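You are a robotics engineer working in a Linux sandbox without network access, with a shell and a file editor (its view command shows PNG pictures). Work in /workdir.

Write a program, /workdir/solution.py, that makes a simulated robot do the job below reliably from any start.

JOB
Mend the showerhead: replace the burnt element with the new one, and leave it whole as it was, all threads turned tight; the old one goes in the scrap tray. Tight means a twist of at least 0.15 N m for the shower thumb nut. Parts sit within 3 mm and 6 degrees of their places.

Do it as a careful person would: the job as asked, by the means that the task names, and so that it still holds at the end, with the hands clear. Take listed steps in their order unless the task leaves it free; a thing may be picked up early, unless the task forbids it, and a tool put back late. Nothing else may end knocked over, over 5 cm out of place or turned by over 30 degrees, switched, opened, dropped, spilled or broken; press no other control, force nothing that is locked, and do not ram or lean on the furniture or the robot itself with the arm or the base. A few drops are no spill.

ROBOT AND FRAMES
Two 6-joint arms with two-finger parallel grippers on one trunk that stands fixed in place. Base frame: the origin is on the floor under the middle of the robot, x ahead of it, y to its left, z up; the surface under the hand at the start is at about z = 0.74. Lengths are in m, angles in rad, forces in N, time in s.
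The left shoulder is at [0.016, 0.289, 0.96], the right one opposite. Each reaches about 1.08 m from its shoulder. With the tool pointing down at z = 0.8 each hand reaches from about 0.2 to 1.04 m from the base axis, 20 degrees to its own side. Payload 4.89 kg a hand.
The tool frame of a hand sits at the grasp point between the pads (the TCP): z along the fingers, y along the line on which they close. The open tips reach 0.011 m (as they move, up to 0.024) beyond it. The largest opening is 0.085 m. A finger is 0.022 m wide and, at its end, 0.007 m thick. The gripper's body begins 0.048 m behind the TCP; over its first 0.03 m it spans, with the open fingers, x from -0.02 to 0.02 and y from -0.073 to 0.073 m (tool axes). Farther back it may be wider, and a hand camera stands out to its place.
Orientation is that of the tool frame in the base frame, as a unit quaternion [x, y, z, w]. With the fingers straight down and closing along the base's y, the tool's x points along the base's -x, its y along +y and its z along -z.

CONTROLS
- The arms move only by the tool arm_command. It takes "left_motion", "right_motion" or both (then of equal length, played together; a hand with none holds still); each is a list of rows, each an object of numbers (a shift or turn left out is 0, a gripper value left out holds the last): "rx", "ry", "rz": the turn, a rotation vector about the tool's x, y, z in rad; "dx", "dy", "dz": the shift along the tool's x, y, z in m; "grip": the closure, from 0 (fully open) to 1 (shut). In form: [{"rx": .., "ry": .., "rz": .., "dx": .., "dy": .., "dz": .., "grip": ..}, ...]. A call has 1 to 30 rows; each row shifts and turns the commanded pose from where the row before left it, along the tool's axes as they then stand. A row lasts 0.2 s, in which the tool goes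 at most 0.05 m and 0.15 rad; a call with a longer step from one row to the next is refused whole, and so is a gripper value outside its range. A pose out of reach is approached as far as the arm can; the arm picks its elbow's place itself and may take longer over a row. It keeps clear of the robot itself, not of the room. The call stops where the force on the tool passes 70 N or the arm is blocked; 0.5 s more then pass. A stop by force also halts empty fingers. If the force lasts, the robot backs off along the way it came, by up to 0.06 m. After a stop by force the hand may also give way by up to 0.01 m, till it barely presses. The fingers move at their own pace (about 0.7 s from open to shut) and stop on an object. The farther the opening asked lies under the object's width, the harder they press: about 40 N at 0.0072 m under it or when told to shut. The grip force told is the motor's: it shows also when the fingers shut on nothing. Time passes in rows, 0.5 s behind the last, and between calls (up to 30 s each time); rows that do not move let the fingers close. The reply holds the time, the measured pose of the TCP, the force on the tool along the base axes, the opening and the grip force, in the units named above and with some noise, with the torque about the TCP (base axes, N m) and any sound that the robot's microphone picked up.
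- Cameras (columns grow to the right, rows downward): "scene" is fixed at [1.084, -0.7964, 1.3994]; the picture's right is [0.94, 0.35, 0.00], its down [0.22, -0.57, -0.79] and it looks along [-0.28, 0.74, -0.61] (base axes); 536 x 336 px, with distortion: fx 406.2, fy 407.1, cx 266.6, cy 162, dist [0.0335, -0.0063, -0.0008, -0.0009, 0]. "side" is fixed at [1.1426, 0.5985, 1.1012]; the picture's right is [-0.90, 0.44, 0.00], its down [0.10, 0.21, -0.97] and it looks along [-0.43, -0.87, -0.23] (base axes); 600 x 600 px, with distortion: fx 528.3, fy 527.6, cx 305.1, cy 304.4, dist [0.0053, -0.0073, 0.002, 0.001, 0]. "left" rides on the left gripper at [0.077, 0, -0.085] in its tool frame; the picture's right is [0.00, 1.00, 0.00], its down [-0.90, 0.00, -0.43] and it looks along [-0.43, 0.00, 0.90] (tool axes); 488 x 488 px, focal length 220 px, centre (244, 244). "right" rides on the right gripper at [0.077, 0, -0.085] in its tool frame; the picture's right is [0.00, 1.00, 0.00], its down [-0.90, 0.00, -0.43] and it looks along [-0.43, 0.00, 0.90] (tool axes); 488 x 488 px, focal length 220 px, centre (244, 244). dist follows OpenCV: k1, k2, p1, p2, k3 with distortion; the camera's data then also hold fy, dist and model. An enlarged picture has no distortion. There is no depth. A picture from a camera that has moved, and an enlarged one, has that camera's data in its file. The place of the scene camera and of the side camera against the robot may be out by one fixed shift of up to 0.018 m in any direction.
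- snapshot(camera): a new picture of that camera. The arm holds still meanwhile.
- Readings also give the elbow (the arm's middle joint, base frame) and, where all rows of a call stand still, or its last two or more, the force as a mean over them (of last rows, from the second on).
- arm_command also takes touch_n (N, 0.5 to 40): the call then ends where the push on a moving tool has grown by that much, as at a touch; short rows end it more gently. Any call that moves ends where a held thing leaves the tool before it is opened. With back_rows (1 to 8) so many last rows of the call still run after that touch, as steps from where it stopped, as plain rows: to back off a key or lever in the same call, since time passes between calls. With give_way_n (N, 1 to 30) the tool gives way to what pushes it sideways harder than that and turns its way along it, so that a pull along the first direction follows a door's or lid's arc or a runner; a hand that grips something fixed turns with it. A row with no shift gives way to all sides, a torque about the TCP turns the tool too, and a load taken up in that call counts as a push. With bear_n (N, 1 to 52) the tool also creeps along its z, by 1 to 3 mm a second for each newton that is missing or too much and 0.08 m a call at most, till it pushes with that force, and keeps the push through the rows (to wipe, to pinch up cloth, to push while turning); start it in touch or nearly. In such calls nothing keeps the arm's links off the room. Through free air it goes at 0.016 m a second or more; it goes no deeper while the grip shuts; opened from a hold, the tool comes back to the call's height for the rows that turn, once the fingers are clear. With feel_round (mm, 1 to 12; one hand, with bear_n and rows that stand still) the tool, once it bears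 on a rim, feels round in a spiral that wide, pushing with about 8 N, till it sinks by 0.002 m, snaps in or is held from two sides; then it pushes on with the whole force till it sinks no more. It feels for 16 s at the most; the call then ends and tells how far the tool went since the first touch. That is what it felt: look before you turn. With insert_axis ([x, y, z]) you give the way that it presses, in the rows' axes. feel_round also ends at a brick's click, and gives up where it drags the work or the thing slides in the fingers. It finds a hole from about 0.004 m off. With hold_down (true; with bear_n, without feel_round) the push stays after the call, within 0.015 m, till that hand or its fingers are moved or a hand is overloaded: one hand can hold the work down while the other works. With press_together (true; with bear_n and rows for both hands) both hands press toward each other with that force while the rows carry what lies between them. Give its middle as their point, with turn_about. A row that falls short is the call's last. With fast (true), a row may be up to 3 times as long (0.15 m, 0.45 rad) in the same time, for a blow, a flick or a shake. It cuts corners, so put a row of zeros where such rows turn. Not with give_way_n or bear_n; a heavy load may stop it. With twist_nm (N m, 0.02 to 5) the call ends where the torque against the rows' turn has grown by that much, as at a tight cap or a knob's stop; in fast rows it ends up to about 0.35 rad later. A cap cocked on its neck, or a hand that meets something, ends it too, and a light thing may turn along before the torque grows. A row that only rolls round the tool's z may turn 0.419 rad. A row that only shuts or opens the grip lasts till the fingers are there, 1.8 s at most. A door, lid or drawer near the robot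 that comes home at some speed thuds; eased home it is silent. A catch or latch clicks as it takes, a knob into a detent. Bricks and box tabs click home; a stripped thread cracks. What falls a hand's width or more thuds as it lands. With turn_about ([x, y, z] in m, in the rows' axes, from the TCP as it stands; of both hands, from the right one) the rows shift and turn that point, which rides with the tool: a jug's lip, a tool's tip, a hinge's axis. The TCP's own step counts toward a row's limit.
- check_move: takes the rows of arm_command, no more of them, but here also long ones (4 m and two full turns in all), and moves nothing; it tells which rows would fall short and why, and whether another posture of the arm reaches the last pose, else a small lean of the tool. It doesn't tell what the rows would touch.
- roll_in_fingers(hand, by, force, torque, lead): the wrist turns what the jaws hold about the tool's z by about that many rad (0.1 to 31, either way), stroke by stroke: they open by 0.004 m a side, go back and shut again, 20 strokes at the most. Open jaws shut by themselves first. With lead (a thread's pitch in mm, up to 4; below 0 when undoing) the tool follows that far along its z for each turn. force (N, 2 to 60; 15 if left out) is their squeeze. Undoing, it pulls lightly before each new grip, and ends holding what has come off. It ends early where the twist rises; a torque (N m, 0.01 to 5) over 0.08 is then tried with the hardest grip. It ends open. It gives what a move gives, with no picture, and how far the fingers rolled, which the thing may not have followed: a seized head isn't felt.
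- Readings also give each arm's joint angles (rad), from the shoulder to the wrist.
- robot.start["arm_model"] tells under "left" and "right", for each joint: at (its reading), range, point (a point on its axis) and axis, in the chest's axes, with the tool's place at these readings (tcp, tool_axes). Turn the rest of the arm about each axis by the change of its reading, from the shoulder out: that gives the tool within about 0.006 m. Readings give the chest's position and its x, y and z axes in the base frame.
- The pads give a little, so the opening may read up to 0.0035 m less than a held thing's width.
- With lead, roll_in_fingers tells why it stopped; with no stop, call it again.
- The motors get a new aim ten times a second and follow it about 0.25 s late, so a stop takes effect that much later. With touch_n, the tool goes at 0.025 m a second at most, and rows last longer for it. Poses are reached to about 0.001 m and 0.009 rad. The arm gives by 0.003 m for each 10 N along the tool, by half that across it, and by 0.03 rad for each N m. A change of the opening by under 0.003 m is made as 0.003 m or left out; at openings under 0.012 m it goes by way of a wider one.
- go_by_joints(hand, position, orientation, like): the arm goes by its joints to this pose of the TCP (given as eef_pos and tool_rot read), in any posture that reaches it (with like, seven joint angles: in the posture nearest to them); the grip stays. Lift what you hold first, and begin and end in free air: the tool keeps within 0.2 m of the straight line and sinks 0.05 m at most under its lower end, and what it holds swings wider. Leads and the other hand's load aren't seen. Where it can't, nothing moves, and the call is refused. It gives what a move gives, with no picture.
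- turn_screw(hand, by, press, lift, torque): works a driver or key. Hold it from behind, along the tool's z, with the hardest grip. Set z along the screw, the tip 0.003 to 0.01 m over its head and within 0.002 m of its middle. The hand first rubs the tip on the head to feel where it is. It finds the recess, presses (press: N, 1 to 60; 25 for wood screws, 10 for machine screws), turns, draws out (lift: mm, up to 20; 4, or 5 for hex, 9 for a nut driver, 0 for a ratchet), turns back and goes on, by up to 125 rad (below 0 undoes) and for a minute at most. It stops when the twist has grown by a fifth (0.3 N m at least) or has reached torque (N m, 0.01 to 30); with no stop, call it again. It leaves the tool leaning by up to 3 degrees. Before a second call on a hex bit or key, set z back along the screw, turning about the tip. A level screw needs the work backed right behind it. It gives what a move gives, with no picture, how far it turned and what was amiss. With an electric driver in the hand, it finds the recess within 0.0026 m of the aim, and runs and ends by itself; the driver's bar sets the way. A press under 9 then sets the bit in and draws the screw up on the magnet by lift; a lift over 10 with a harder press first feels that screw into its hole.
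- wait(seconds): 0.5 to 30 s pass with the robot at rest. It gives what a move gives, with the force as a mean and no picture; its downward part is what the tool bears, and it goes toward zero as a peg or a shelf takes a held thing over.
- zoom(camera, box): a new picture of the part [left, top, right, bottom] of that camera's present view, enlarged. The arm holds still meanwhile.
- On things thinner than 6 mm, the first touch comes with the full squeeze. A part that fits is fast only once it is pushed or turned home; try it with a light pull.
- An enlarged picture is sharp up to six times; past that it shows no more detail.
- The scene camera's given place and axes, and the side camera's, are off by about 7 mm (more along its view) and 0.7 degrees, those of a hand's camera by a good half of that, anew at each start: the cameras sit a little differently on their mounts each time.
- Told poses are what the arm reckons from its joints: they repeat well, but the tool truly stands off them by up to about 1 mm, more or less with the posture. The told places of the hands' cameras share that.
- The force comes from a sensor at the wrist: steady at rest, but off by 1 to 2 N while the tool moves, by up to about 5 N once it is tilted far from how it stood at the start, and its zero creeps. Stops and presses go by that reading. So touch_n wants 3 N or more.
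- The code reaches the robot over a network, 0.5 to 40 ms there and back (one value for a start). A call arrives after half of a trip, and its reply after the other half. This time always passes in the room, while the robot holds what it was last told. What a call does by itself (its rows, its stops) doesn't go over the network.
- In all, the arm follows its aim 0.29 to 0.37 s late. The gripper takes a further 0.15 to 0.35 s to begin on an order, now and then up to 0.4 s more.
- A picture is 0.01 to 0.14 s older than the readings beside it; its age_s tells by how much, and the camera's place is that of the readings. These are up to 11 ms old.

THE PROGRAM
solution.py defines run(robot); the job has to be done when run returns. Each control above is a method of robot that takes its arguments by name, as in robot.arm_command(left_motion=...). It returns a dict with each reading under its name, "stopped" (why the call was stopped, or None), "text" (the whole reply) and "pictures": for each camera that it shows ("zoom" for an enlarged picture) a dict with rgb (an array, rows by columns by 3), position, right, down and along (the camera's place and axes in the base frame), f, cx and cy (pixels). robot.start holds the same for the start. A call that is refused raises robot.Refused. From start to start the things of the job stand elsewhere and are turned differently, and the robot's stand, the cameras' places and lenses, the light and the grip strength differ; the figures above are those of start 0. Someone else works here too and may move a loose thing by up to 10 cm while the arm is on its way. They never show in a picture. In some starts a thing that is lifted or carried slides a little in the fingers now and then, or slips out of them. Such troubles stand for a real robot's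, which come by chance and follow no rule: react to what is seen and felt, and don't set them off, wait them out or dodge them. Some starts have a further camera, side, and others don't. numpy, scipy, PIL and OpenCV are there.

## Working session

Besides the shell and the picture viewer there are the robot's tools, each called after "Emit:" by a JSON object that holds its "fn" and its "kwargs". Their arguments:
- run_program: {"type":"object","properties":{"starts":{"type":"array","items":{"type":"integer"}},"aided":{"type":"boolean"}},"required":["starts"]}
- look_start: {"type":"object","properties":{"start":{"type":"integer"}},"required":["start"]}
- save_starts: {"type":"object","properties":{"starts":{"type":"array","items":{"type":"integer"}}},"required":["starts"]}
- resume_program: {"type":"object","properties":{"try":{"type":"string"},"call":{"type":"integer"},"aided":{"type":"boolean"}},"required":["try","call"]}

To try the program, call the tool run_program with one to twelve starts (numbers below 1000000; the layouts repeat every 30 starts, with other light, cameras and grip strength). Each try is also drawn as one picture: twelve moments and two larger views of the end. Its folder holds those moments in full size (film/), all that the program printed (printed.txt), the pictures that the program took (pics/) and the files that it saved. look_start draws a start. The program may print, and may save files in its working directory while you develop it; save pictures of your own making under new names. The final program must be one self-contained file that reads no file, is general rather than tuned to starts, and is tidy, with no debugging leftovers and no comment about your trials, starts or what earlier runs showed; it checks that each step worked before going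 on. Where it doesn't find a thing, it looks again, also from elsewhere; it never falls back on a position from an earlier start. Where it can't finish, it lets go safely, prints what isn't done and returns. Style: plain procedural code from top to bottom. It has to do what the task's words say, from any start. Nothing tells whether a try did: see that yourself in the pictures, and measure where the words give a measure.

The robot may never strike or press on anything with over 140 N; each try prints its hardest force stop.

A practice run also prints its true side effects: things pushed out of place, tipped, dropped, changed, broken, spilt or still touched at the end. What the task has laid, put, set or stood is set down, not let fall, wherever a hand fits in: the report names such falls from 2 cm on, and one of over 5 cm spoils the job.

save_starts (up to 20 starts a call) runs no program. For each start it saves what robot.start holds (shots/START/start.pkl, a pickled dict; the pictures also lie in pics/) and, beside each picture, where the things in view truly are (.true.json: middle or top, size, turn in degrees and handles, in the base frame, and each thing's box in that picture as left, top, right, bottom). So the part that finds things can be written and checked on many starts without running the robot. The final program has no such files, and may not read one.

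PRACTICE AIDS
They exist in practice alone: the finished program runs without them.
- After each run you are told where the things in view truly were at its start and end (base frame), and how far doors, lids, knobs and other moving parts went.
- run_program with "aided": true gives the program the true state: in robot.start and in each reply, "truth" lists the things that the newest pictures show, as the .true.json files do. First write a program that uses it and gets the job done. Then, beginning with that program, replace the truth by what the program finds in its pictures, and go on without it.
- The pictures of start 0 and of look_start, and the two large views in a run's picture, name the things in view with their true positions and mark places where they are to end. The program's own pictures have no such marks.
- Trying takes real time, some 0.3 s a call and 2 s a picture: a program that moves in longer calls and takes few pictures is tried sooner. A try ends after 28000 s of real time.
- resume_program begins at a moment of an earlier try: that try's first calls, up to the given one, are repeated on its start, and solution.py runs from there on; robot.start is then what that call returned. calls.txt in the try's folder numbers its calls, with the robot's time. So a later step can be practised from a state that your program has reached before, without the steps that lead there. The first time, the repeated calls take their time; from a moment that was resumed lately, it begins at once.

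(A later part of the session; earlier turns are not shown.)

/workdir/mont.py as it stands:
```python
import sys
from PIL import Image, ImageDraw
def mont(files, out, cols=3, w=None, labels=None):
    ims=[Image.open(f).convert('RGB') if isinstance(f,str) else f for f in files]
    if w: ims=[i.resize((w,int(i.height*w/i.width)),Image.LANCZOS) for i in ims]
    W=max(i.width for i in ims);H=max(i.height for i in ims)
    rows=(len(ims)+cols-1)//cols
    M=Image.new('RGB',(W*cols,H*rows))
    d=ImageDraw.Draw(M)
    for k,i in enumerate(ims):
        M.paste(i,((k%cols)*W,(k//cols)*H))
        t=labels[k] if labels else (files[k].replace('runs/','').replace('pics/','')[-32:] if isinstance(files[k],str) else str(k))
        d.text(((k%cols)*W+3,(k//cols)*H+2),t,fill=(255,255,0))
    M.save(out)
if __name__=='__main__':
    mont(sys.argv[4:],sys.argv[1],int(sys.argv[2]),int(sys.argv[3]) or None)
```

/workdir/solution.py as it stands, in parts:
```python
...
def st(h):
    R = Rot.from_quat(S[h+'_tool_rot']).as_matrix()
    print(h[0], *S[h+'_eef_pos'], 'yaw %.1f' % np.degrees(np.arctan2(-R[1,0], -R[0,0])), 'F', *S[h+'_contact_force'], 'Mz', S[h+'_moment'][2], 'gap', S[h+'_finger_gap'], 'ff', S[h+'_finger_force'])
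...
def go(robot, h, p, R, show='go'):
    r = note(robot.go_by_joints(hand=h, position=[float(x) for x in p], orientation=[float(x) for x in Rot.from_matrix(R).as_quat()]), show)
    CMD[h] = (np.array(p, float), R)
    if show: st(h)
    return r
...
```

View /workdir/m.png

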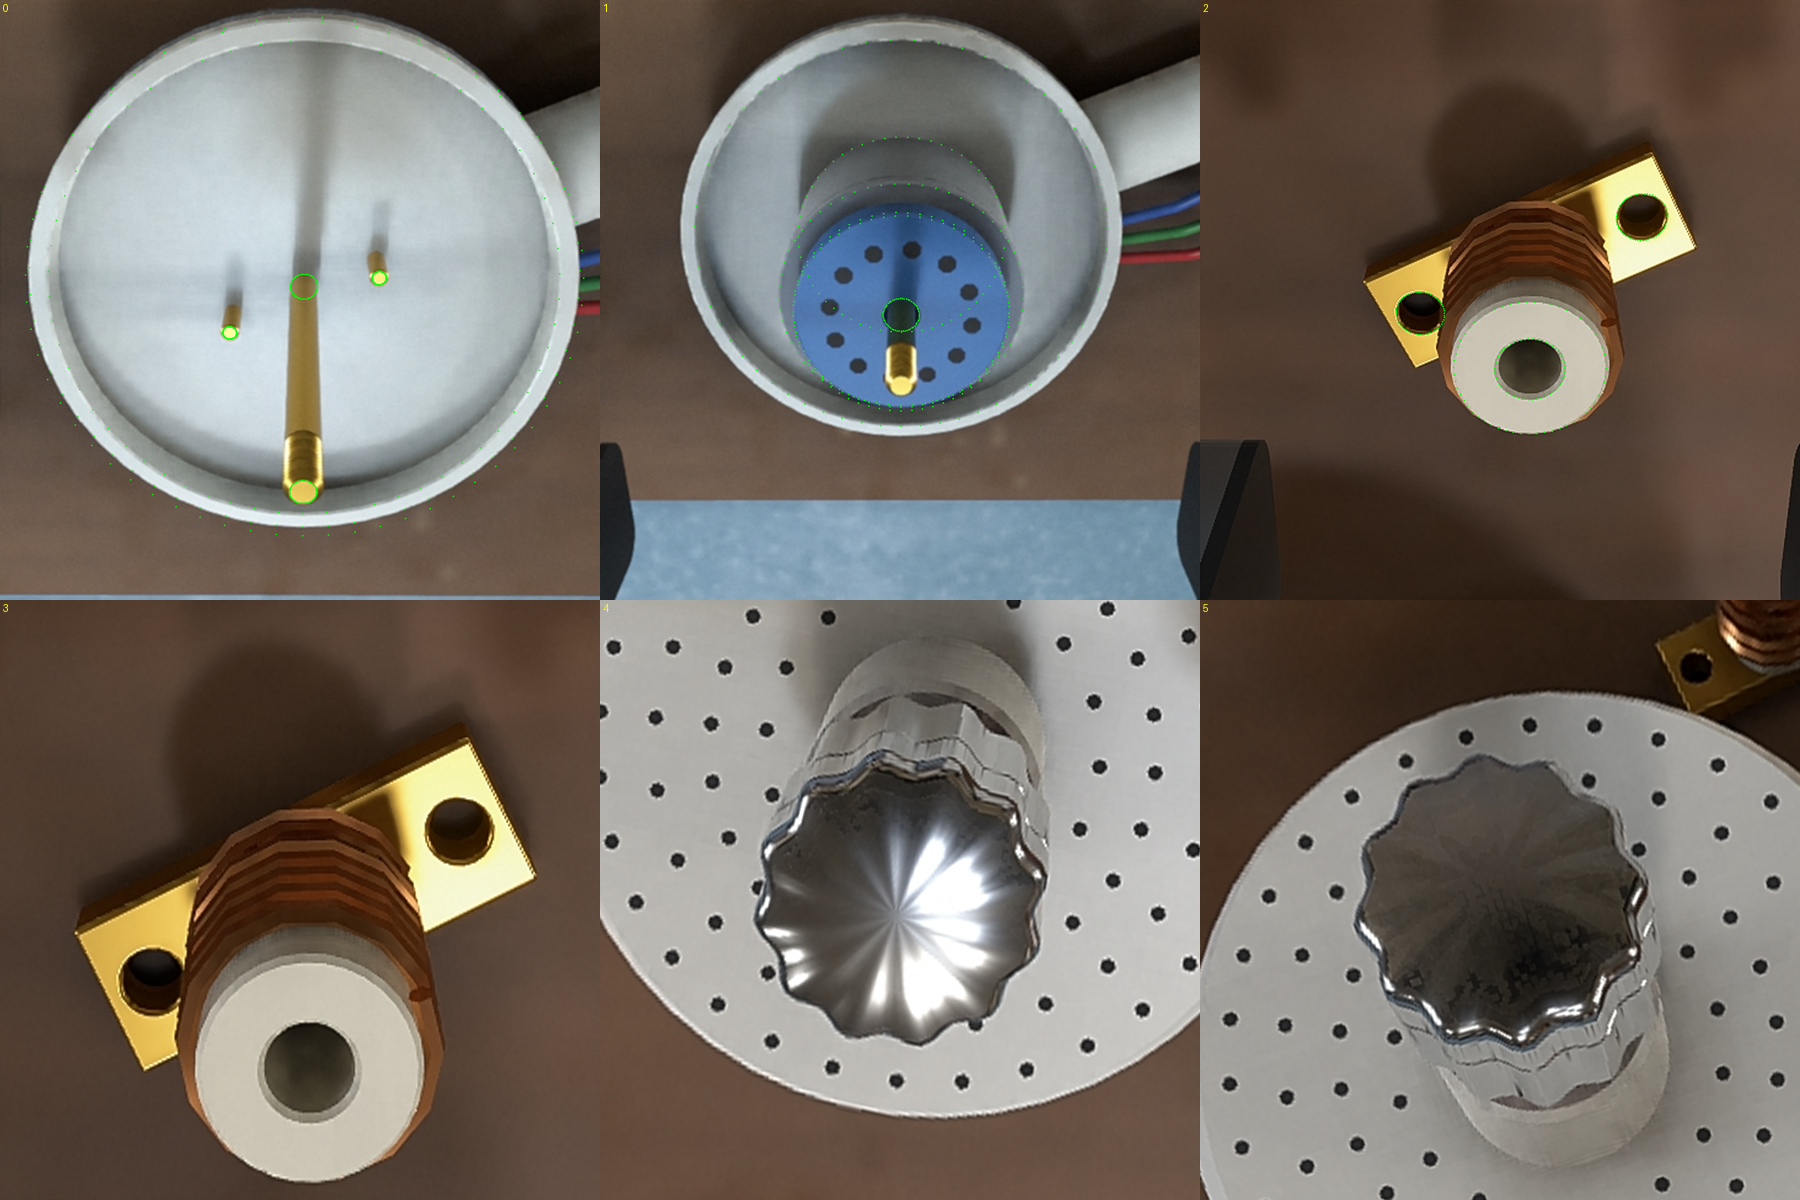

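```bash
cd /workdir; mkdir -p src
cat > src/a_head.py <<'EOF'
"""Mend the showerhead: take it apart, swap the element, build it up again, scrap the old one.

From the bottom the rod in the body carries: element, heating chamber, water spreader, spray
rose, sealing washer and thumb nut.  The right hand does the repair; it presses on the nut while
turning it, which keeps the body from turning along.  The left hand takes the burnt element to
the scrap tray.  Lengths are in m and angles in rad.
"""
import cv2
import numpy as np
from scipy.optimize import least_squares
from scipy.spatial.transform import Rotation


class Trouble(Exception):
    """A step went wrong; it may be tried again."""


# ---------------------------------------------------------------- the kit and the robot

def ring(radius, z, count=60, x=0.0, lobes=0.0):
    """Points and tangents of a level circle; lobes is the depth of twelve grip flutes."""
    a = np.arange(count) * 2 * np.pi / count
    r, slope = radius + lobes * np.cos(12 * a), -12 * lobes * np.sin(12 * a)
    c, s = np.cos(a), np.sin(a)
    return np.c_[x + r * c, r * s, z + 0 * a, slope * c - r * s, slope * s + r * c, 0 * a]


def rectangle(half_x, half_y, z, step, corner):
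    """Points and tangents of a level rectangle, without its corners."""
    rows = []
    for side in (-1, 1):
        rows += [(x, side * half_y, z, 1, 0, 0) for x in np.arange(corner - half_x, half_x - corner, step)]
        rows += [(side * half_x, y, z, 0, 1, 0) for y in np.arange(corner - half_y, half_y - corner, step)]
    return np.array(rows)


# A shape stands on its origin.  rings: edges that look the same however it is turned; keys: edges
# that repeat every `period`; solid: cylinders (radius, bottom, top) that hide what is behind them.
# seat: height of its foot over the board when fitted; width: its size between the pads; tips: how
# far over its foot the finger tips take it.
ELEMENT = dict(
    radius=0.023, height=0.033, seat=0.030, width=0.023, tips=0.016, period=np.pi,
    rings=np.r_[ring(0.009, 0.033), ring(0.0040, 0.033, 30)],
    keys=np.r_[rectangle(0.022, 0.0075, 0.005, 0.0008, 0.0006),
               ring(0.0034, 0.005, 24, 0.017), ring(0.0034, 0.005, 24, -0.017)],
    solid=[(0.012, 0.005, 0.029), (0.009, 0.029, 0.033)])
SHAPES = {
    'new element': ELEMENT,
    'burnt element': ELEMENT,
    'chamber': dict(
        radius=0.0285, height=0.040, seat=0.030, width=0.057, tips=0.020,
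        rings=np.r_[ring(0.0281, 0.040, 90), ring(0.0285, 0.0, 90), ring(0.004, 0.040, 30)],
        solid=[(0.0285, 0.0, 0.040)]),
    'spreader': dict(
        radius=0.024, height=0.008, seat=0.070, width=0.048, tips=0.0012,
        rings=np.r_[ring(0.024, 0.008, 90), ring(0.024, 0.0, 90), ring(0.0041, 0.008, 30)],
        solid=[(0.024, 0.0, 0.008)]),
    'rose': dict(
        radius=0.058, height=0.064, seat=0.034, width=0.028, tips=0.0535,
        solid=[(0.058, 0.0, 0.012), (0.052, 0.012, 0.03), (0.048, 0.03, 0.051), (0.014, 0.051, 0.064)]),
    'washer': dict(
        radius=0.0115, height=0.005, seat=0.098, width=0.023, tips=0.001,
        rings=np.r_[ring(0.0115, 0.005), ring(0.0115, 0.0), ring(0.0042, 0.005, 30)],
        solid=[(0.0115, 0.0, 0.005)]),
    'nut': dict(
        radius=0.015, height=0.016, seat=0.103, width=0.030, tips=0.0015, period=np.pi / 6,
        rings=np.r_[ring(0.0134, 0.016), ring(0.0143, 0.0)],
        keys=np.r_[ring(0.0134, 0.016, 144, lobes=0.0006), ring(0.0143, 0.0, 144, lobes=0.0006)],
        solid=[(0.0137, 0.0, 0.016)]),
    'body': dict(
        radius=0.058, height=0.1085, period=np.pi,
        rings=np.r_[ring(0.0576, 0.0395, 120), ring(0.0545, 0.040, 120), ring(0.002, 0.1087, 24)],
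        keys=np.r_[ring(0.0018, 0.041, 16, 0.017), ring(0.0018, 0.041, 16, -0.017)],
        solid=[]),
    'tray': dict(
        radius=0.07, height=0.022, period=np.pi, rings=np.zeros((0, 6)),
        keys=rectangle(0.055, 0.045, 0.022, 0.003, 0.012), solid=[]),
}
HOLE_RINGS = ((0.021, 16), (0.028, 24), (0.035, 24), (0.042, 32))   # the rose's spray holes
HOLES = np.concatenate([ring(r, 0.051, n)[:, :3] for r, n in HOLE_RINGS])
CAMERA_AT = np.array([0.077, 0.0, -0.085])                          # hand camera, in tool axes
CAMERA_AXES = np.array([[0.0, -0.902, -0.431], [1.0, 0.0, 0.0], [0.0, -0.431, 0.902]])


def spin(yaw):
    return Rotation.from_euler('z', yaw).as_matrix()


def tip_reach(gap):
    """How far the finger tips stand beyond the TCP at this opening."""
    return np.sqrt(0.057 ** 2 - (gap / 2 - 0.005) ** 2) - 0.0325
EOF
cat > src/b_see.py <<'EOF'


# ---------------------------------------------------------------- measuring in a picture

def make_view(picture, fix, blockers=()):
    """A picture with its camera's corrected place; blockers tell which points lie in the hand."""
    axes = np.stack([picture[k] for k in ('right', 'down', 'along')], 1)
    return dict(picture=picture, rgb=picture['rgb'].astype(np.float32), blockers=list(blockers),
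                eye=picture['position'] + axes @ fix[:3], axes=axes @ Rotation.from_rotvec(fix[3:]).as_matrix(),
                f=picture['f'], centre=np.array([picture['cx'], picture['cy']]))


def project(view, points):
    local = (points - view['eye']) @ view['axes']
    return local[..., :2] / np.maximum(local[..., 2:], 1e-3) * view['f'] + view['centre']


def onto_level(view, pixels, z):
    rays = np.c_[(pixels - view['centre']) / view['f'], np.ones(len(pixels))] @ view['axes'].T
    return view['eye'] + rays * ((z - view['eye'][2]) / rays[:, 2:])


def sample(image, pixels):
    """The image at a two-dimensional array of pixel places; zero outside it."""
    return cv2.remap(image, pixels.astype(np.float32), None, cv2.INTER_LINEAR)


def solid_blocker(name, foot, axes, margin):
    def inside(points):
        local = (points - foot) @ axes
        r, z = np.hypot(local[..., 0], local[..., 1]), local[..., 2]
        hit = np.zeros(r.shape, bool)
        for radius, bottom, top in SHAPES[name]['solid']:
            hit |= (r < radius + margin) & (z > bottom - margin) & (z < top + margin)
        return hit
    return inside


def finger_blocker(tcp, tool, gap):
    def inside(points):
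        x, y, z = np.moveaxis(np.abs((points - tcp) @ tool + [0, 0, 1]), -1, 0)
        outer = gap / 2 + np.where(z < 1.008, 0.04, 0.011)
        return (x < 0.014) & (y > gap / 2 - 0.001) & (y < outer) & (z < 1.001 + tip_reach(gap))
    return inside


def visible_edges(view, name, edges, foot, axes):
    """Those edges of a shape that the camera can see, with their normals in the picture."""
    points = edges[:, :3] @ axes.T + foot
    pixels = project(view, points)
    tangents = project(view, points + 0.01 * edges[:, 3:] @ axes.T) - pixels
    normals = tangents[:, ::-1] * [1, -1] / np.linalg.norm(tangents, axis=1, keepdims=True)
    sight = points[:, None] + (view['eye'] - points)[:, None] * np.linspace(0.006, 0.8, 70)[:, None]
    seen = ((pixels > 5) & (pixels < np.array(view['rgb'].shape[1::-1]) - 6)).all(1)
    for inside in view['blockers'] + [solid_blocker(name, foot, axes, -0.0003)]:
        seen &= ~inside(sight).any(1)
    return edges[seen, :3], normals[seen]


def edge_score(view, pixels, normals):
    """For each row of pixel places, how well the picture has edges there with these normals."""
    if 'slopes' not in view:
        image = cv2.GaussianBlur(np.log(view['rgb'] + 30), (0, 0), 1.8)
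        gy, gx = np.gradient(image, axis=(0, 1))
        view['slopes'] = np.stack([(gx * gx).mean(2), (gx * gy).mean(2), (gy * gy).mean(2)], -1)
    xx, xy, yy = np.moveaxis(sample(view['slopes'], pixels), -1, 0)
    nx, ny = normals[..., 0], normals[..., 1]
    across = np.maximum(xx * nx * nx + 2 * xy * nx * ny + yy * ny * ny, 0)
    along = np.maximum(xx + yy - across, 0)
    return ((np.sqrt(across) - 1.5 * np.sqrt(along)) / (np.sqrt(xx + yy) + 0.02)).mean(-1)


def moved(foot, axes, change):
    return foot + change[:3], Rotation.from_rotvec(change[3:]).as_matrix() @ axes


def refine(view, name, edges, foot, axes, slack):
    """Pull a shape onto the nearest edges.  Gives its pose and the share of its edges that were met."""
    image = cv2.GaussianBlur(np.log(view['rgb'] + 30), (0, 0), 0.9)
    change, share = np.zeros(6), 0.0
    for width in (4.0, 3.0, 2.0):
        pose = moved(foot, axes, change)
        points, normals = visible_edges(view, name, edges, *pose)
        if len(points) < 20:
            return foot, axes, 0.0
        pixels = project(view, points @ pose[1].T + pose[0])
        steps = np.arange(-2 * width, 2 * width + 0.1, 0.25)
        line = sample(image, pixels[:, None] + normals[:, None] * steps[:, None])
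        slope = np.linalg.norm(line[:, 4:] - line[:, :-4], axis=2)
        peak = np.where((slope[:, 1:-1] >= slope[:, :-2]) & (slope[:, 1:-1] >= slope[:, 2:]), slope[:, 1:-1], 0)
        best = (np.sqrt(peak) * np.exp(-(steps[3:-3] / width) ** 2 / 2)).argmax(1)
        target = pixels + normals * steps[3:-3][best, None]
        strong = peak[np.arange(len(best)), best] > 0.025

        def misses(change):
            place, turn = moved(foot, axes, change)
            off = ((project(view, points @ turn.T + place) - target) * normals).sum(1)
            return np.r_[off * strong, change / slack]

        result = least_squares(misses, change, loss='cauchy', f_scale=0.8, x_scale=slack, max_nfev=12)
        change, share = result.x, np.mean(strong & (np.abs(result.fun[:-6]) < 1.2))
    return (*moved(foot, axes, change), share)


def best_turn(view, name, foot, axes):
    """The turn about its own axis at which a shape's keys meet the picture best, with its score."""
    shape, found = SHAPES[name], [(-1.0, 0.0)]
    for yaw in np.arange(-shape['period'] / 2, shape['period'] / 2, 0.035):
        turn = axes @ spin(yaw)
        points, normals = visible_edges(view, name, shape['keys'], foot, turn)
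        if len(points) >= 12:
            found.append((edge_score(view, project(view, points @ turn.T + foot)[None], normals)[0], yaw))
    score, yaw = max(found)
    return axes @ spin(yaw), score


def best_shifts(view, name, edges, foot, axes, span, count):
    """The level shifts of up to span at which these edges meet the picture best."""
    points, normals = visible_edges(view, name, edges, foot, axes)
    if len(points) < 20:
        return []
    steps = np.arange(-span, span, max(2 * np.linalg.norm(foot - view['eye']) / view['f'], span / 45))
    shifts = np.stack(np.meshgrid(steps, steps, [0.0]), -1).reshape(-1, 3)
    score = edge_score(view, project(view, points @ axes.T + foot + shifts[:, None]), normals)
    grid = score.reshape(len(steps), -1).astype(np.float32)
    peaks = np.flatnonzero(grid == cv2.dilate(grid, np.ones((5, 5))))
    return shifts[peaks[np.argsort(-score[peaks])[:count]]]


def fit_outline(view, name, foot, axes, span, slack):
    """Pose of a shape near the given one, and the share of its edges that the picture confirms."""
    shape, found = SHAPES[name], [(foot, axes, 0.0)]
    for shift in best_shifts(view, name, shape['rings'], foot, axes, span, 3):
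        place, turn, share = refine(view, name, shape['rings'], foot + shift, axes, slack)
        if 'keys' in shape:
            turn = best_turn(view, name, place, turn)[0]
            edges = shape['keys'] if name == 'nut' else np.r_[shape['rings'], shape['keys']]
            place, turn, share = refine(view, name, edges, place, turn, slack)
        found.append((place, turn, share))
    return max(found, key=lambda fit: fit[2])


def dark_dots(view):
    grey = cv2.GaussianBlur(view['rgb'].mean(2), (0, 0), 0.7)
    ground = cv2.morphologyEx(grey, cv2.MORPH_CLOSE, cv2.getStructuringElement(cv2.MORPH_ELLIPSE, (17, 17)))
    dark = 1 - grey / (ground + 1)
    _, _, boxes, middles = cv2.connectedComponentsWithStats(((dark > 0.25) & (ground > 40)).astype(np.uint8))
    w, h, area = boxes[:, 2:].T
    return middles[(area >= 6) & (area <= 170) & (np.maximum(w, h) < 1.8 * np.minimum(w, h)) & (area > 0.6 * w * h)]


def fit_rose(view, foot, axes, span, slack):
    """Pose of the rose from its spray holes, the share of them found, and the pairs (hole, pixel)."""
    dots = dark_dots(view)
    if len(dots) < 20:
        return foot, axes, 0.0, None
    steps = np.arange(-span, span, 0.0008)
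    middles = foot[:2] + np.stack(np.meshgrid(steps, steps), -1).reshape(-1, 2)
    best = (-1.0, None)
    for lift in np.arange(-3, 3.1, 0.5) * slack[2]:
        flat = onto_level(view, dots, foot[2] + HOLES[0, 2] + lift)[:, :2]
        level = middles + (middles - view['eye'][:2]) * lift / (foot[2] + HOLES[0, 2] - view['eye'][2])
        radii = np.linalg.norm(flat - level[:, None], axis=2)
        off = np.abs(radii[..., None] - [r for r, _ in HOLE_RINGS]).min(2)
        votes = np.exp(-(off / 0.0007) ** 2).sum(1)
        if votes.max() > best[0]:
            best = (votes.max(), np.r_[level[votes.argmax()], foot[2] + lift])

    def pairs(place, turn, within):
        gaps = np.linalg.norm(project(view, HOLES @ turn.T + place)[:, None] - dots, axis=2)
        near = gaps.min(1) < within * view['f'] / np.linalg.norm(place - view['eye'])
        return HOLES[near], dots[gaps.argmin(1)[near]], near.sum() - 0.02 * gaps.min(1)[near].sum()

    foot = best[1]
    axes = max((axes @ spin(yaw) for yaw in np.arange(-np.pi / 8, np.pi / 8, 0.015)),
               key=lambda turn: pairs(foot, turn, 0.0015)[2])
    change = np.zeros(6)
    for within in (0.0025, 0.0015, 0.0006):
        holes, pixels, _ = pairs(*moved(foot, axes, change), within)

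        def misses(change):
            place, turn = moved(foot, axes, change)
            return np.r_[(project(view, holes @ turn.T + place) - pixels).ravel(), change / slack]

        change = least_squares(misses, change, loss='cauchy', f_scale=0.8, x_scale=slack).x
    return (*moved(foot, axes, change), len(holes) / len(HOLES), (holes, pixels))


def camera_fix(sightings, foot, axes):
    """The hand camera's error on its mount, from pictures of the resting rose at several wrist angles."""
    def misses(x):
        turn, place = spin(x[8]) @ axes, foot + [x[6], x[7], 0]
        off = [(project(make_view(picture, x[:6]), holes @ turn.T + place) - pixels).ravel()
               for picture, holes, pixels in sightings]
        return np.concatenate(off + [x[:3] / 0.008, x[3:6] / 0.012])

    result = least_squares(misses, np.zeros(9), x_scale=1e-3)
    return result.x[:6], foot + [*result.x[6:8], 0], np.sqrt(np.mean(result.fun ** 2))
EOF
cat > dev/vis.py <<'EOF'
import pickle, json, time, sys
from PIL import Image
from mont import mont
import glob
for _f in sorted(glob.glob('/workdir/src/*.py')): exec(compile(open(_f).read(), _f, 'exec'))
np.set_printoptions(precision=4,suppress=True,linewidth=170)
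def load(f):
    p=json.load(open(f+'.json')); p={k:(np.array(v) if isinstance(v,list) else v) for k,v in p.items()}
    p['rgb']=np.array(Image.open(f+'.png').convert('RGB')); return p
def overlay(view,name,foot,axes,scale=1):
    im=cv2.resize(view['picture']['rgb'],None,fx=scale,fy=scale,interpolation=cv2.INTER_CUBIC)
    if name=='rose': P=HOLES
    else:
        sh=SHAPES[name]; E=sh['keys'] if name=='nut' else np.r_[sh['rings'],sh.get('keys',np.zeros((0,6)))]
        P,_=visible_edges(view,name,E,foot,axes)
    for u in project(view,P@axes.T+foot): cv2.circle(im,tuple(int(q) for q in (u+0.5)*scale),1,(0,255,0),-1)
    return Image.fromarray(im)
def yawof(a): return np.degrees(np.arctan2(a[1,0],a[0,0]))
def tiltof(a): return np.degrees(np.arccos(min(1,a[2,2])))
EOF
cat > dev/t1.py <<'EOF'
from vis import *
STAND=np.array([.02,.02,.003,.002,.002,.3]); HELD=np.array([.01,.01,.003,.05,.05,.3])
ims=[];lab=[];FIX={}
for s in (0,3,7,10,12,14):
    L=pickle.load(open(f'runs/011_start{s}/log.pkl','rb'))
    t=L[2]['truth']['spray rose']; foot=np.r_[t['centre'][:2],0.782]; axes=spin(np.radians(t['yaw']))
    S=[];t0=time.time()
    for l in L[1:5]:
        v=make_view(l['pic'],np.zeros(6)); p,a,q,pr=fit_rose(v,foot,axes,0.015,np.array([.02,.02,.004,.02,.02,.3])); S.append((l['pic'],*pr))
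    fix,c,rms=camera_fix(S,foot,axes); FIX[s]=fix
    print(s,'fix',fix*1e3,'rms %.2f'%rms,'t %.1f'%(time.time()-t0), [len(x[1]) for x in S])
    for k,sl in ((6,STAND),(7,HELD)):
        l=L[k]; st=l['state']; tool=Rotation.from_quat(st['right_tool_rot']).as_matrix(); tcp=np.array(st['right_eef_pos'])
        v=make_view(l['pic'],fix,[finger_blocker(tcp,tool,st['right_finger_gap'])])
        t=l['truth']['new element']; foot=np.r_[t['centre'][:2],t['foot_top_z'][0]]; t0=time.time()
        p,a,q=fit_outline(v,'new element',foot+[0.004,-0.003,0],np.eye(3),0.012,sl)
        print('   ',l['tag'],(p-foot)*1e3,'yaw err %.1f tilt %.1f q %.2f t %.1f'%((yawof(a)-t['yaw']+90)%180-90,tiltof(a),q,time.time()-t0), (p-tcp)*1e3 if k==7 else '')
        if s in (3,10): ims.append(overlay(v,'new element',p,a)); lab.append(f'{s}')
pickle.dump(FIX,open('dev/fix.pkl','wb'))
fix=FIX[0]
def tool_of(pic):
    A=np.stack([pic[k] for k in('right','down','along')],1); R=A@np.linalg.inv(CAMERA_AXES); return pic['position']-R@CAMERA_AT,R
for f,name,foot,gap,sl in [('006_start0/pics/053_zoom','washer',(0.866,-0.133,0.8805),0.0211,HELD),('006_start0/pics/044_zoom','washer',(0.866,-0.133,0.846),0.085,STAND),('006_start0/pics/078_zoom','spreader',(0.866,-0.133,0.818),0.085,STAND),('006_start0/pics/078_zoom','body',(0.866,-0.133,0.748),0.085,STAND),('008_start0/pics/133_zoom','body',(0.866,-0.133,0.748),0.085,STAND),('007_start0/pics/109_zoom','burnt element',(0.866,-0.133,0.778),0.085,STAND),('003_start0/pics/016_zoom','nut',(0.869,-0.133,0.851),0.0465,STAND),('003_start0/pics/005_zoom','nut',(0.869,-0.133,0.851),0.085,STAND)]:
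    pic=load('runs/'+f); v=make_view(pic,fix,[finger_blocker(*tool_of(pic),gap)]); t0=time.time()
    p,a,q=fit_outline(v,name,np.array(foot),np.eye(3),0.012,sl)
    print(name,p,'yaw %.1f tilt %.1f q %.2f t %.1f'%(yawof(a),tiltof(a),q,time.time()-t0)); ims.append(overlay(v,name,p,a)); lab.append(name)
mont(ims,'m.png',4,0,lab)
EOF
python3 dev/t1.py
```

```text
0 fix [-0.3171  1.5825 -7.9597 10.8052 -0.4911 -3.4412] rms 0.19 t 0.7 [84, 84, 82, 83]
    new [-0.3165 -1.1694  1.6407] yaw err -0.5 tilt 0.5 q 0.81 t 0.4 
    new held [ 0.9589 -0.0531  0.2038] yaw err 2.0 tilt 0.5 q 0.77 t 0.4 [  0.7589   0.1469 -39.5962]
3 fix [ 1.001   1.395  -1.333   4.7857  1.6725  2.3383] rms 0.32 t 0.7 [83, 83, 81, 83]
    new [ 1.3274 -0.8034  1.4981] yaw err -1.1 tilt 0.5 q 0.78 t 0.4 
    new held [ 1.7699 -0.9994  0.5305] yaw err -0.2 tilt 0.6 q 0.73 t 0.4 [  1.8699  -0.5994 -39.4695]
7 fix [4.5751 2.6649 0.9572 9.4121 2.9708 1.087 ] rms 0.46 t 0.7 [83, 81, 83, 82]
    new [ 0.0457 -0.8844  0.7725] yaw err 1.2 tilt 0.0 q 0.76 t 0.4 
    new held [ 0.7037 -0.6528  0.1254] yaw err 0.3 tilt 1.0 q 0.74 t 0.4 [  0.9037  -0.0528 -39.4746]
10 fix [-2.5172 -0.8261  2.9176 -5.2918 -5.863  -2.2959] rms 0.27 t 0.7 [82, 82, 81, 83]
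    new [0.1508 0.3021 0.3487] yaw err 0.4 tilt 0.4 q 0.85 t 0.4 
    new held [0.2095 0.1692 0.1877] yaw err -0.7 tilt 0.4 q 0.78 t 0.3 [  1.7095   0.1692 -40.1123]
12 fix [-1.1087  0.8214 -7.7957  1.0349 -4.2011  0.6571] rms 0.25 t 0.6 [83, 84, 82, 82]
    new [ 1.4315 -0.5218  0.5274] yaw err -0.8 tilt 0.7 q 0.81 t 0.4 
    new held [ 2.2546 -0.7758  0.3133] yaw err 0.0 tilt 1.3 q 0.78 t 0.4 [  2.9546  -0.8758 -39.8867]
14 fix [ 1.1144  0.9192 -6.1298 -2.0563 -6.6564  8.4092] rms 0.26 t 0.7 [84, 83, 82, 83]
    new [1.2763 0.0146 0.1646] yaw err -0.1 tilt 0.6 q 0.87 t 0.4 
    new held [0.9905 0.4168 1.2665] yaw err -0.6 tilt 0.4 q 0.78 t 0.4 [  1.7905   1.1168 -39.6335]
washer [ 0.8663 -0.133   0.8815] yaw -0.7 tilt 1.4 q 0.99 t 0.1
washer [ 0.8675 -0.1338  0.8452] yaw 0.2 tilt 3.0 q 0.82 t 0.1
spreader [ 0.8665 -0.1342  0.819 ] yaw 1.7 tilt 1.5 q 0.91 t 0.1
body [ 0.8656 -0.1343  0.7506] yaw -65.7 tilt 0.1 q 0.49 t 0.2
body [ 0.8666 -0.135   0.7482] yaw -68.1 tilt 0.5 q 0.54 t 0.2
burnt element [ 0.8617 -0.1338  0.786 ] yaw -64.8 tilt 1.2 q 0.65 t 0.3
nut [ 0.8683 -0.1338  0.8508] yaw 0.1 tilt 1.0 q 0.61 t 0.2
nut [ 0.8703 -0.134   0.8481] yaw -0.0 tilt 0.0 q 0.81 t 0.2
```

View /workdir/m.png

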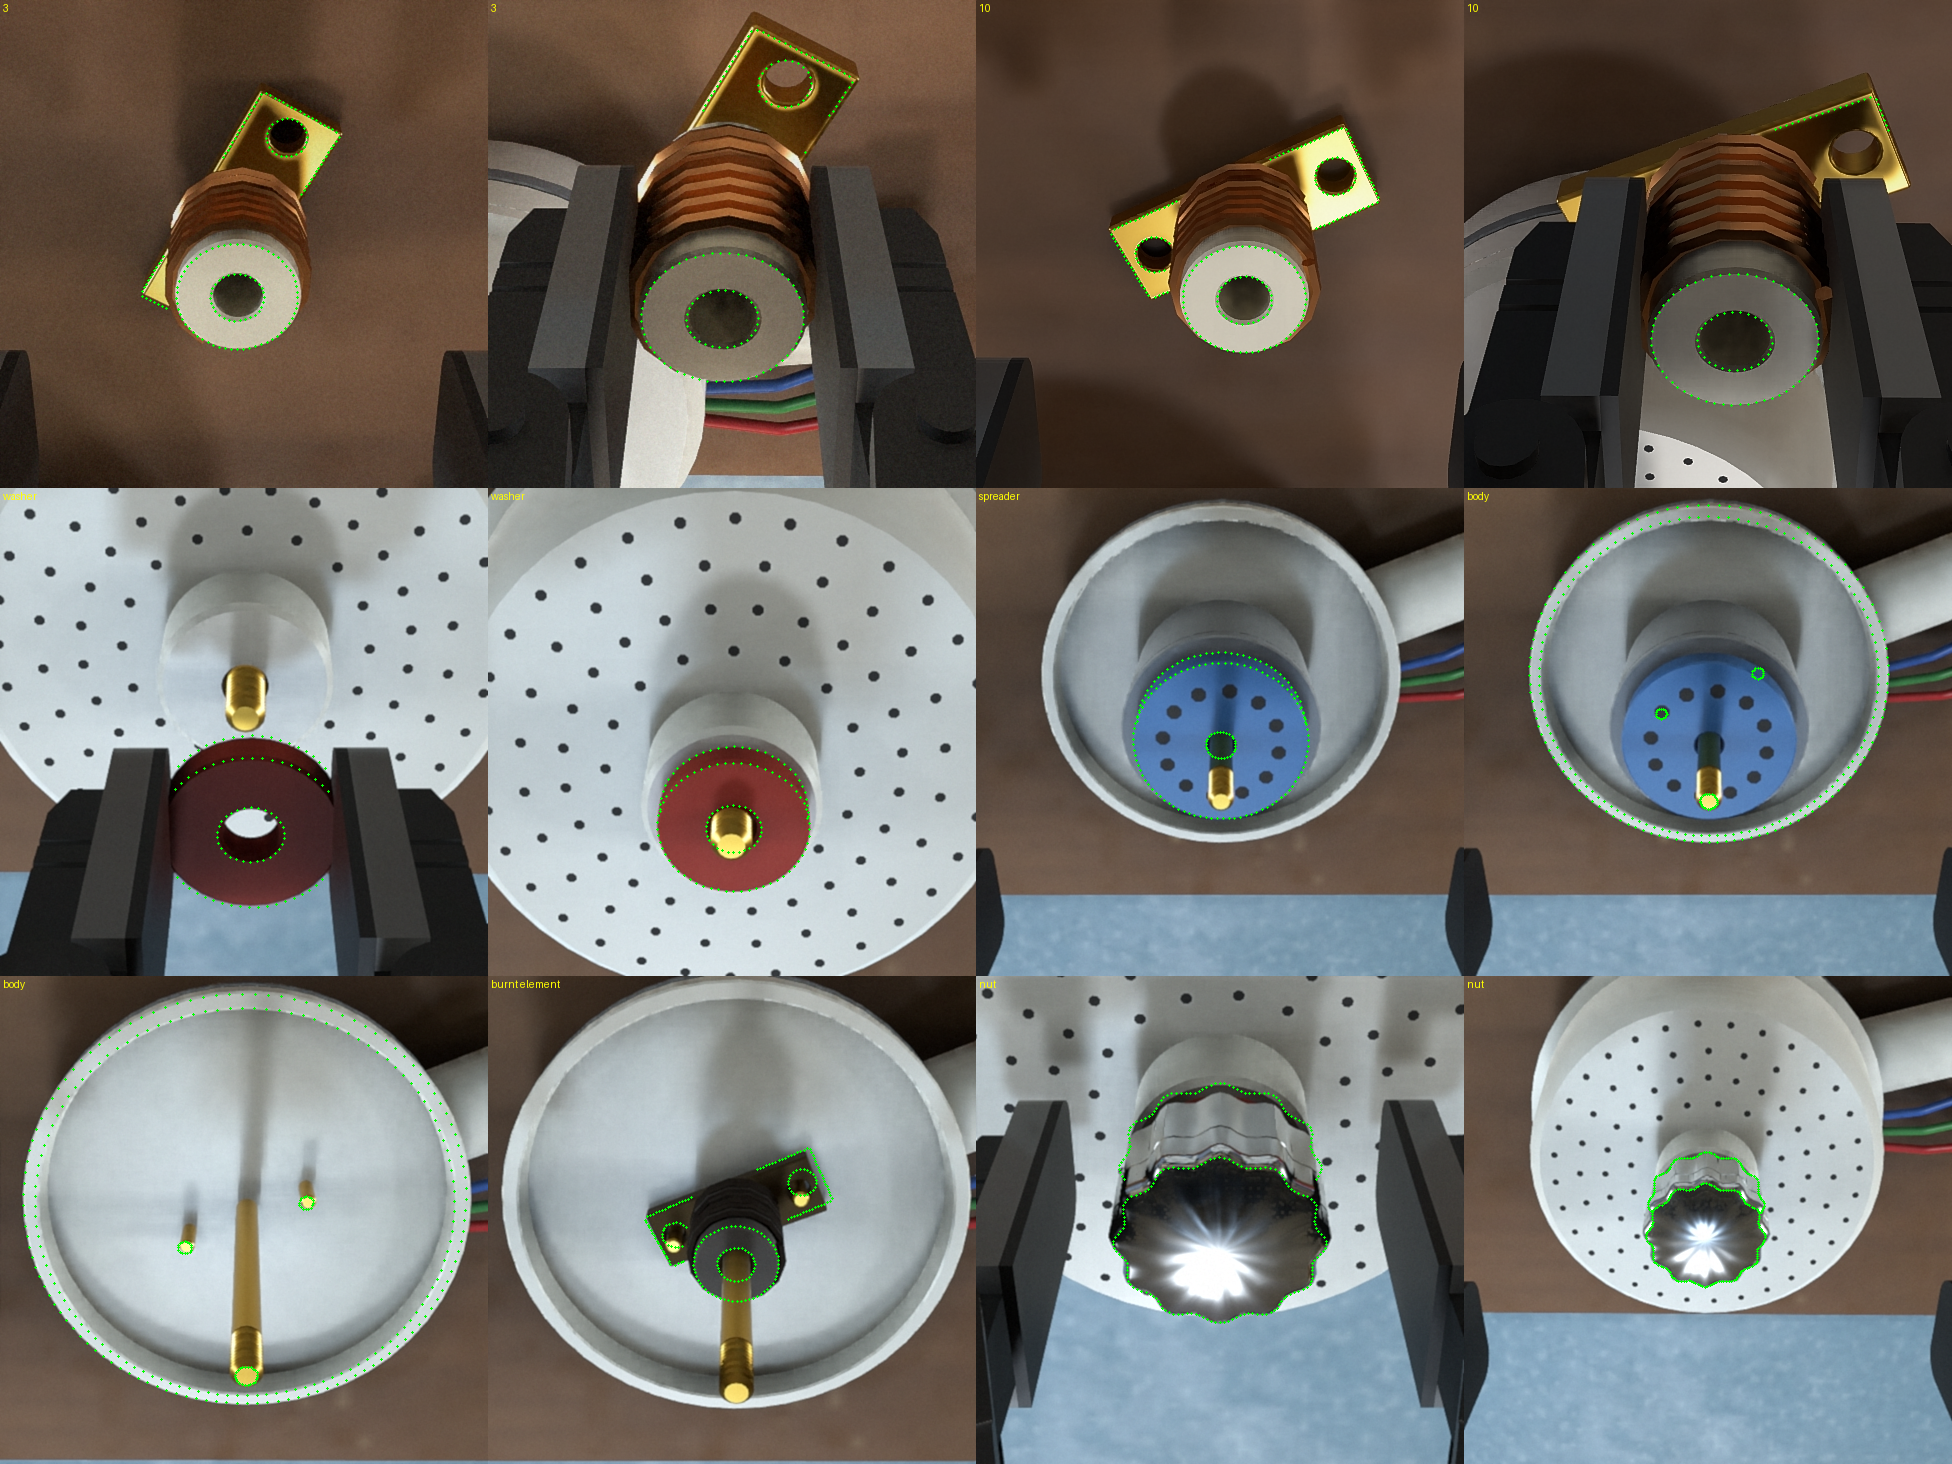

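```bash
cd /workdir && ls . dev src runs && cat src/a_head.py
```

```text
.:
dev
m.png
m2.png
mont.py
pics
runs
shots
solution.py
src
start0

dev:
cal011.pkl
dots0.py
dots1.py
fix.pkl
lib.py
m1.py
m2.py
meas.py
mk.sh
t1.py
vis.py

runs:
002_start0
003_start0
004_start0
005_start0
006_start0
007_start0
008_start0
009_start0
010_start0
010_start4
011_start0
011_start10
011_start12
011_start14
011_start3
011_start7

src:
a_head.py
b_see.py
"""Mend the showerhead: take it apart, swap the element, build it up again, scrap the old one.

From the bottom the rod in the body carries: element, heating chamber, water spreader, spray
rose, sealing washer and thumb nut.  The right hand does the repair; it presses on the nut while
turning it, which keeps the body from turning along.  The left hand takes the burnt element to
the scrap tray.  Lengths are in m and angles in rad.
"""
import cv2
import numpy as np
from scipy.optimize import least_squares
from scipy.spatial.transform import Rotation


class Trouble(Exception):
    """A step went wrong; it may be tried again."""


# ---------------------------------------------------------------- the kit and the robot

def ring(radius, z, count=60, x=0.0, lobes=0.0):
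    """Points and tangents of a level circle; lobes is the depth of twelve grip flutes."""
    a = np.arange(count) * 2 * np.pi / count
    r, slope = radius + lobes * np.cos(12 * a), -12 * lobes * np.sin(12 * a)
    c, s = np.cos(a), np.sin(a)
    return np.c_[x + r * c, r * s, z + 0 * a, slope * c - r * s, slope * s + r * c, 0 * a]


def rectangle(half_x, half_y, z, step, corner):
    """Points and tangents of a level rectangle, without its corners."""
    rows = []
    for side in (-1, 1):
        rows += [(x, side * half_y, z, 1, 0, 0) for x in np.arange(corner - half_x, half_x - corner, step)]
        rows += [(side * half_x, y, z, 0, 1, 0) for y in np.arange(corner - half_y, half_y - corner, step)]
    return np.array(rows)


# A shape stands on its origin.  rings: edges that look the same however it is turned; keys: edges
# that repeat every `period`; solid: cylinders (radius, bottom, top) that hide what is behind them.
# seat: height of its foot over the board when fitted; width: its size between the pads; tips: how
# far over its foot the finger tips take it.
ELEMENT = dict(
    radius=0.023, height=0.033, seat=0.030, width=0.023, tips=0.016, period=np.pi,
    rings=np.r_[ring(0.009, 0.033), ring(0.0040, 0.033, 30)],
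    keys=np.r_[rectangle(0.022, 0.0075, 0.005, 0.0008, 0.0006),
               ring(0.0034, 0.005, 24, 0.017), ring(0.0034, 0.005, 24, -0.017)],
    solid=[(0.012, 0.005, 0.029), (0.009, 0.029, 0.033)])
SHAPES = {
    'new element': ELEMENT,
    'burnt element': ELEMENT,
    'chamber': dict(
        radius=0.0285, height=0.040, seat=0.030, width=0.057, tips=0.020,
        rings=np.r_[ring(0.0281, 0.040, 90), ring(0.0285, 0.0, 90), ring(0.004, 0.040, 30)],
        solid=[(0.0285, 0.0, 0.040)]),
    'spreader': dict(
        radius=0.024, height=0.008, seat=0.070, width=0.048, tips=0.0012,
        rings=np.r_[ring(0.024, 0.008, 90), ring(0.024, 0.0, 90), ring(0.0041, 0.008, 30)],
        solid=[(0.024, 0.0, 0.008)]),
    'rose': dict(
        radius=0.058, height=0.064, seat=0.034, width=0.028, tips=0.0535,
        solid=[(0.058, 0.0, 0.012), (0.052, 0.012, 0.03), (0.048, 0.03, 0.051), (0.014, 0.051, 0.064)]),
    'washer': dict(
        radius=0.0115, height=0.005, seat=0.098, width=0.023, tips=0.001,
        rings=np.r_[ring(0.0115, 0.005), ring(0.0115, 0.0), ring(0.0042, 0.005, 30)],
        solid=[(0.0115, 0.0, 0.005)]),
    'nut': dict(
        radius=0.015, height=0.016, seat=0.103, width=0.030, tips=0.0015, period=np.pi / 6,
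        rings=np.r_[ring(0.0134, 0.016), ring(0.0143, 0.0)],
        keys=np.r_[ring(0.0134, 0.016, 144, lobes=0.0006), ring(0.0143, 0.0, 144, lobes=0.0006)],
        solid=[(0.0137, 0.0, 0.016)]),
    'body': dict(
        radius=0.058, height=0.1085, period=np.pi,
        rings=np.r_[ring(0.0576, 0.0395, 120), ring(0.0545, 0.040, 120), ring(0.002, 0.1087, 24)],
        keys=np.r_[ring(0.0018, 0.041, 16, 0.017), ring(0.0018, 0.041, 16, -0.017)],
        solid=[]),
    'tray': dict(
        radius=0.07, height=0.022, period=np.pi, rings=np.zeros((0, 6)),
        keys=rectangle(0.055, 0.045, 0.022, 0.003, 0.012), solid=[]),
}
HOLE_RINGS = ((0.021, 16), (0.028, 24), (0.035, 24), (0.042, 32))   # the rose's spray holes
HOLES = np.concatenate([ring(r, 0.051, n)[:, :3] for r, n in HOLE_RINGS])
CAMERA_AT = np.array([0.077, 0.0, -0.085])                          # hand camera, in tool axes
CAMERA_AXES = np.array([[0.0, -0.902, -0.431], [1.0, 0.0, 0.0], [0.0, -0.431, 0.902]])


def spin(yaw):
    return Rotation.from_euler('z', yaw).as_matrix()


def tip_reach(gap):
    """How far the finger tips stand beyond the TCP at this opening."""
    return np.sqrt(0.057 ** 2 - (gap / 2 - 0.005) ** 2) - 0.0325
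```

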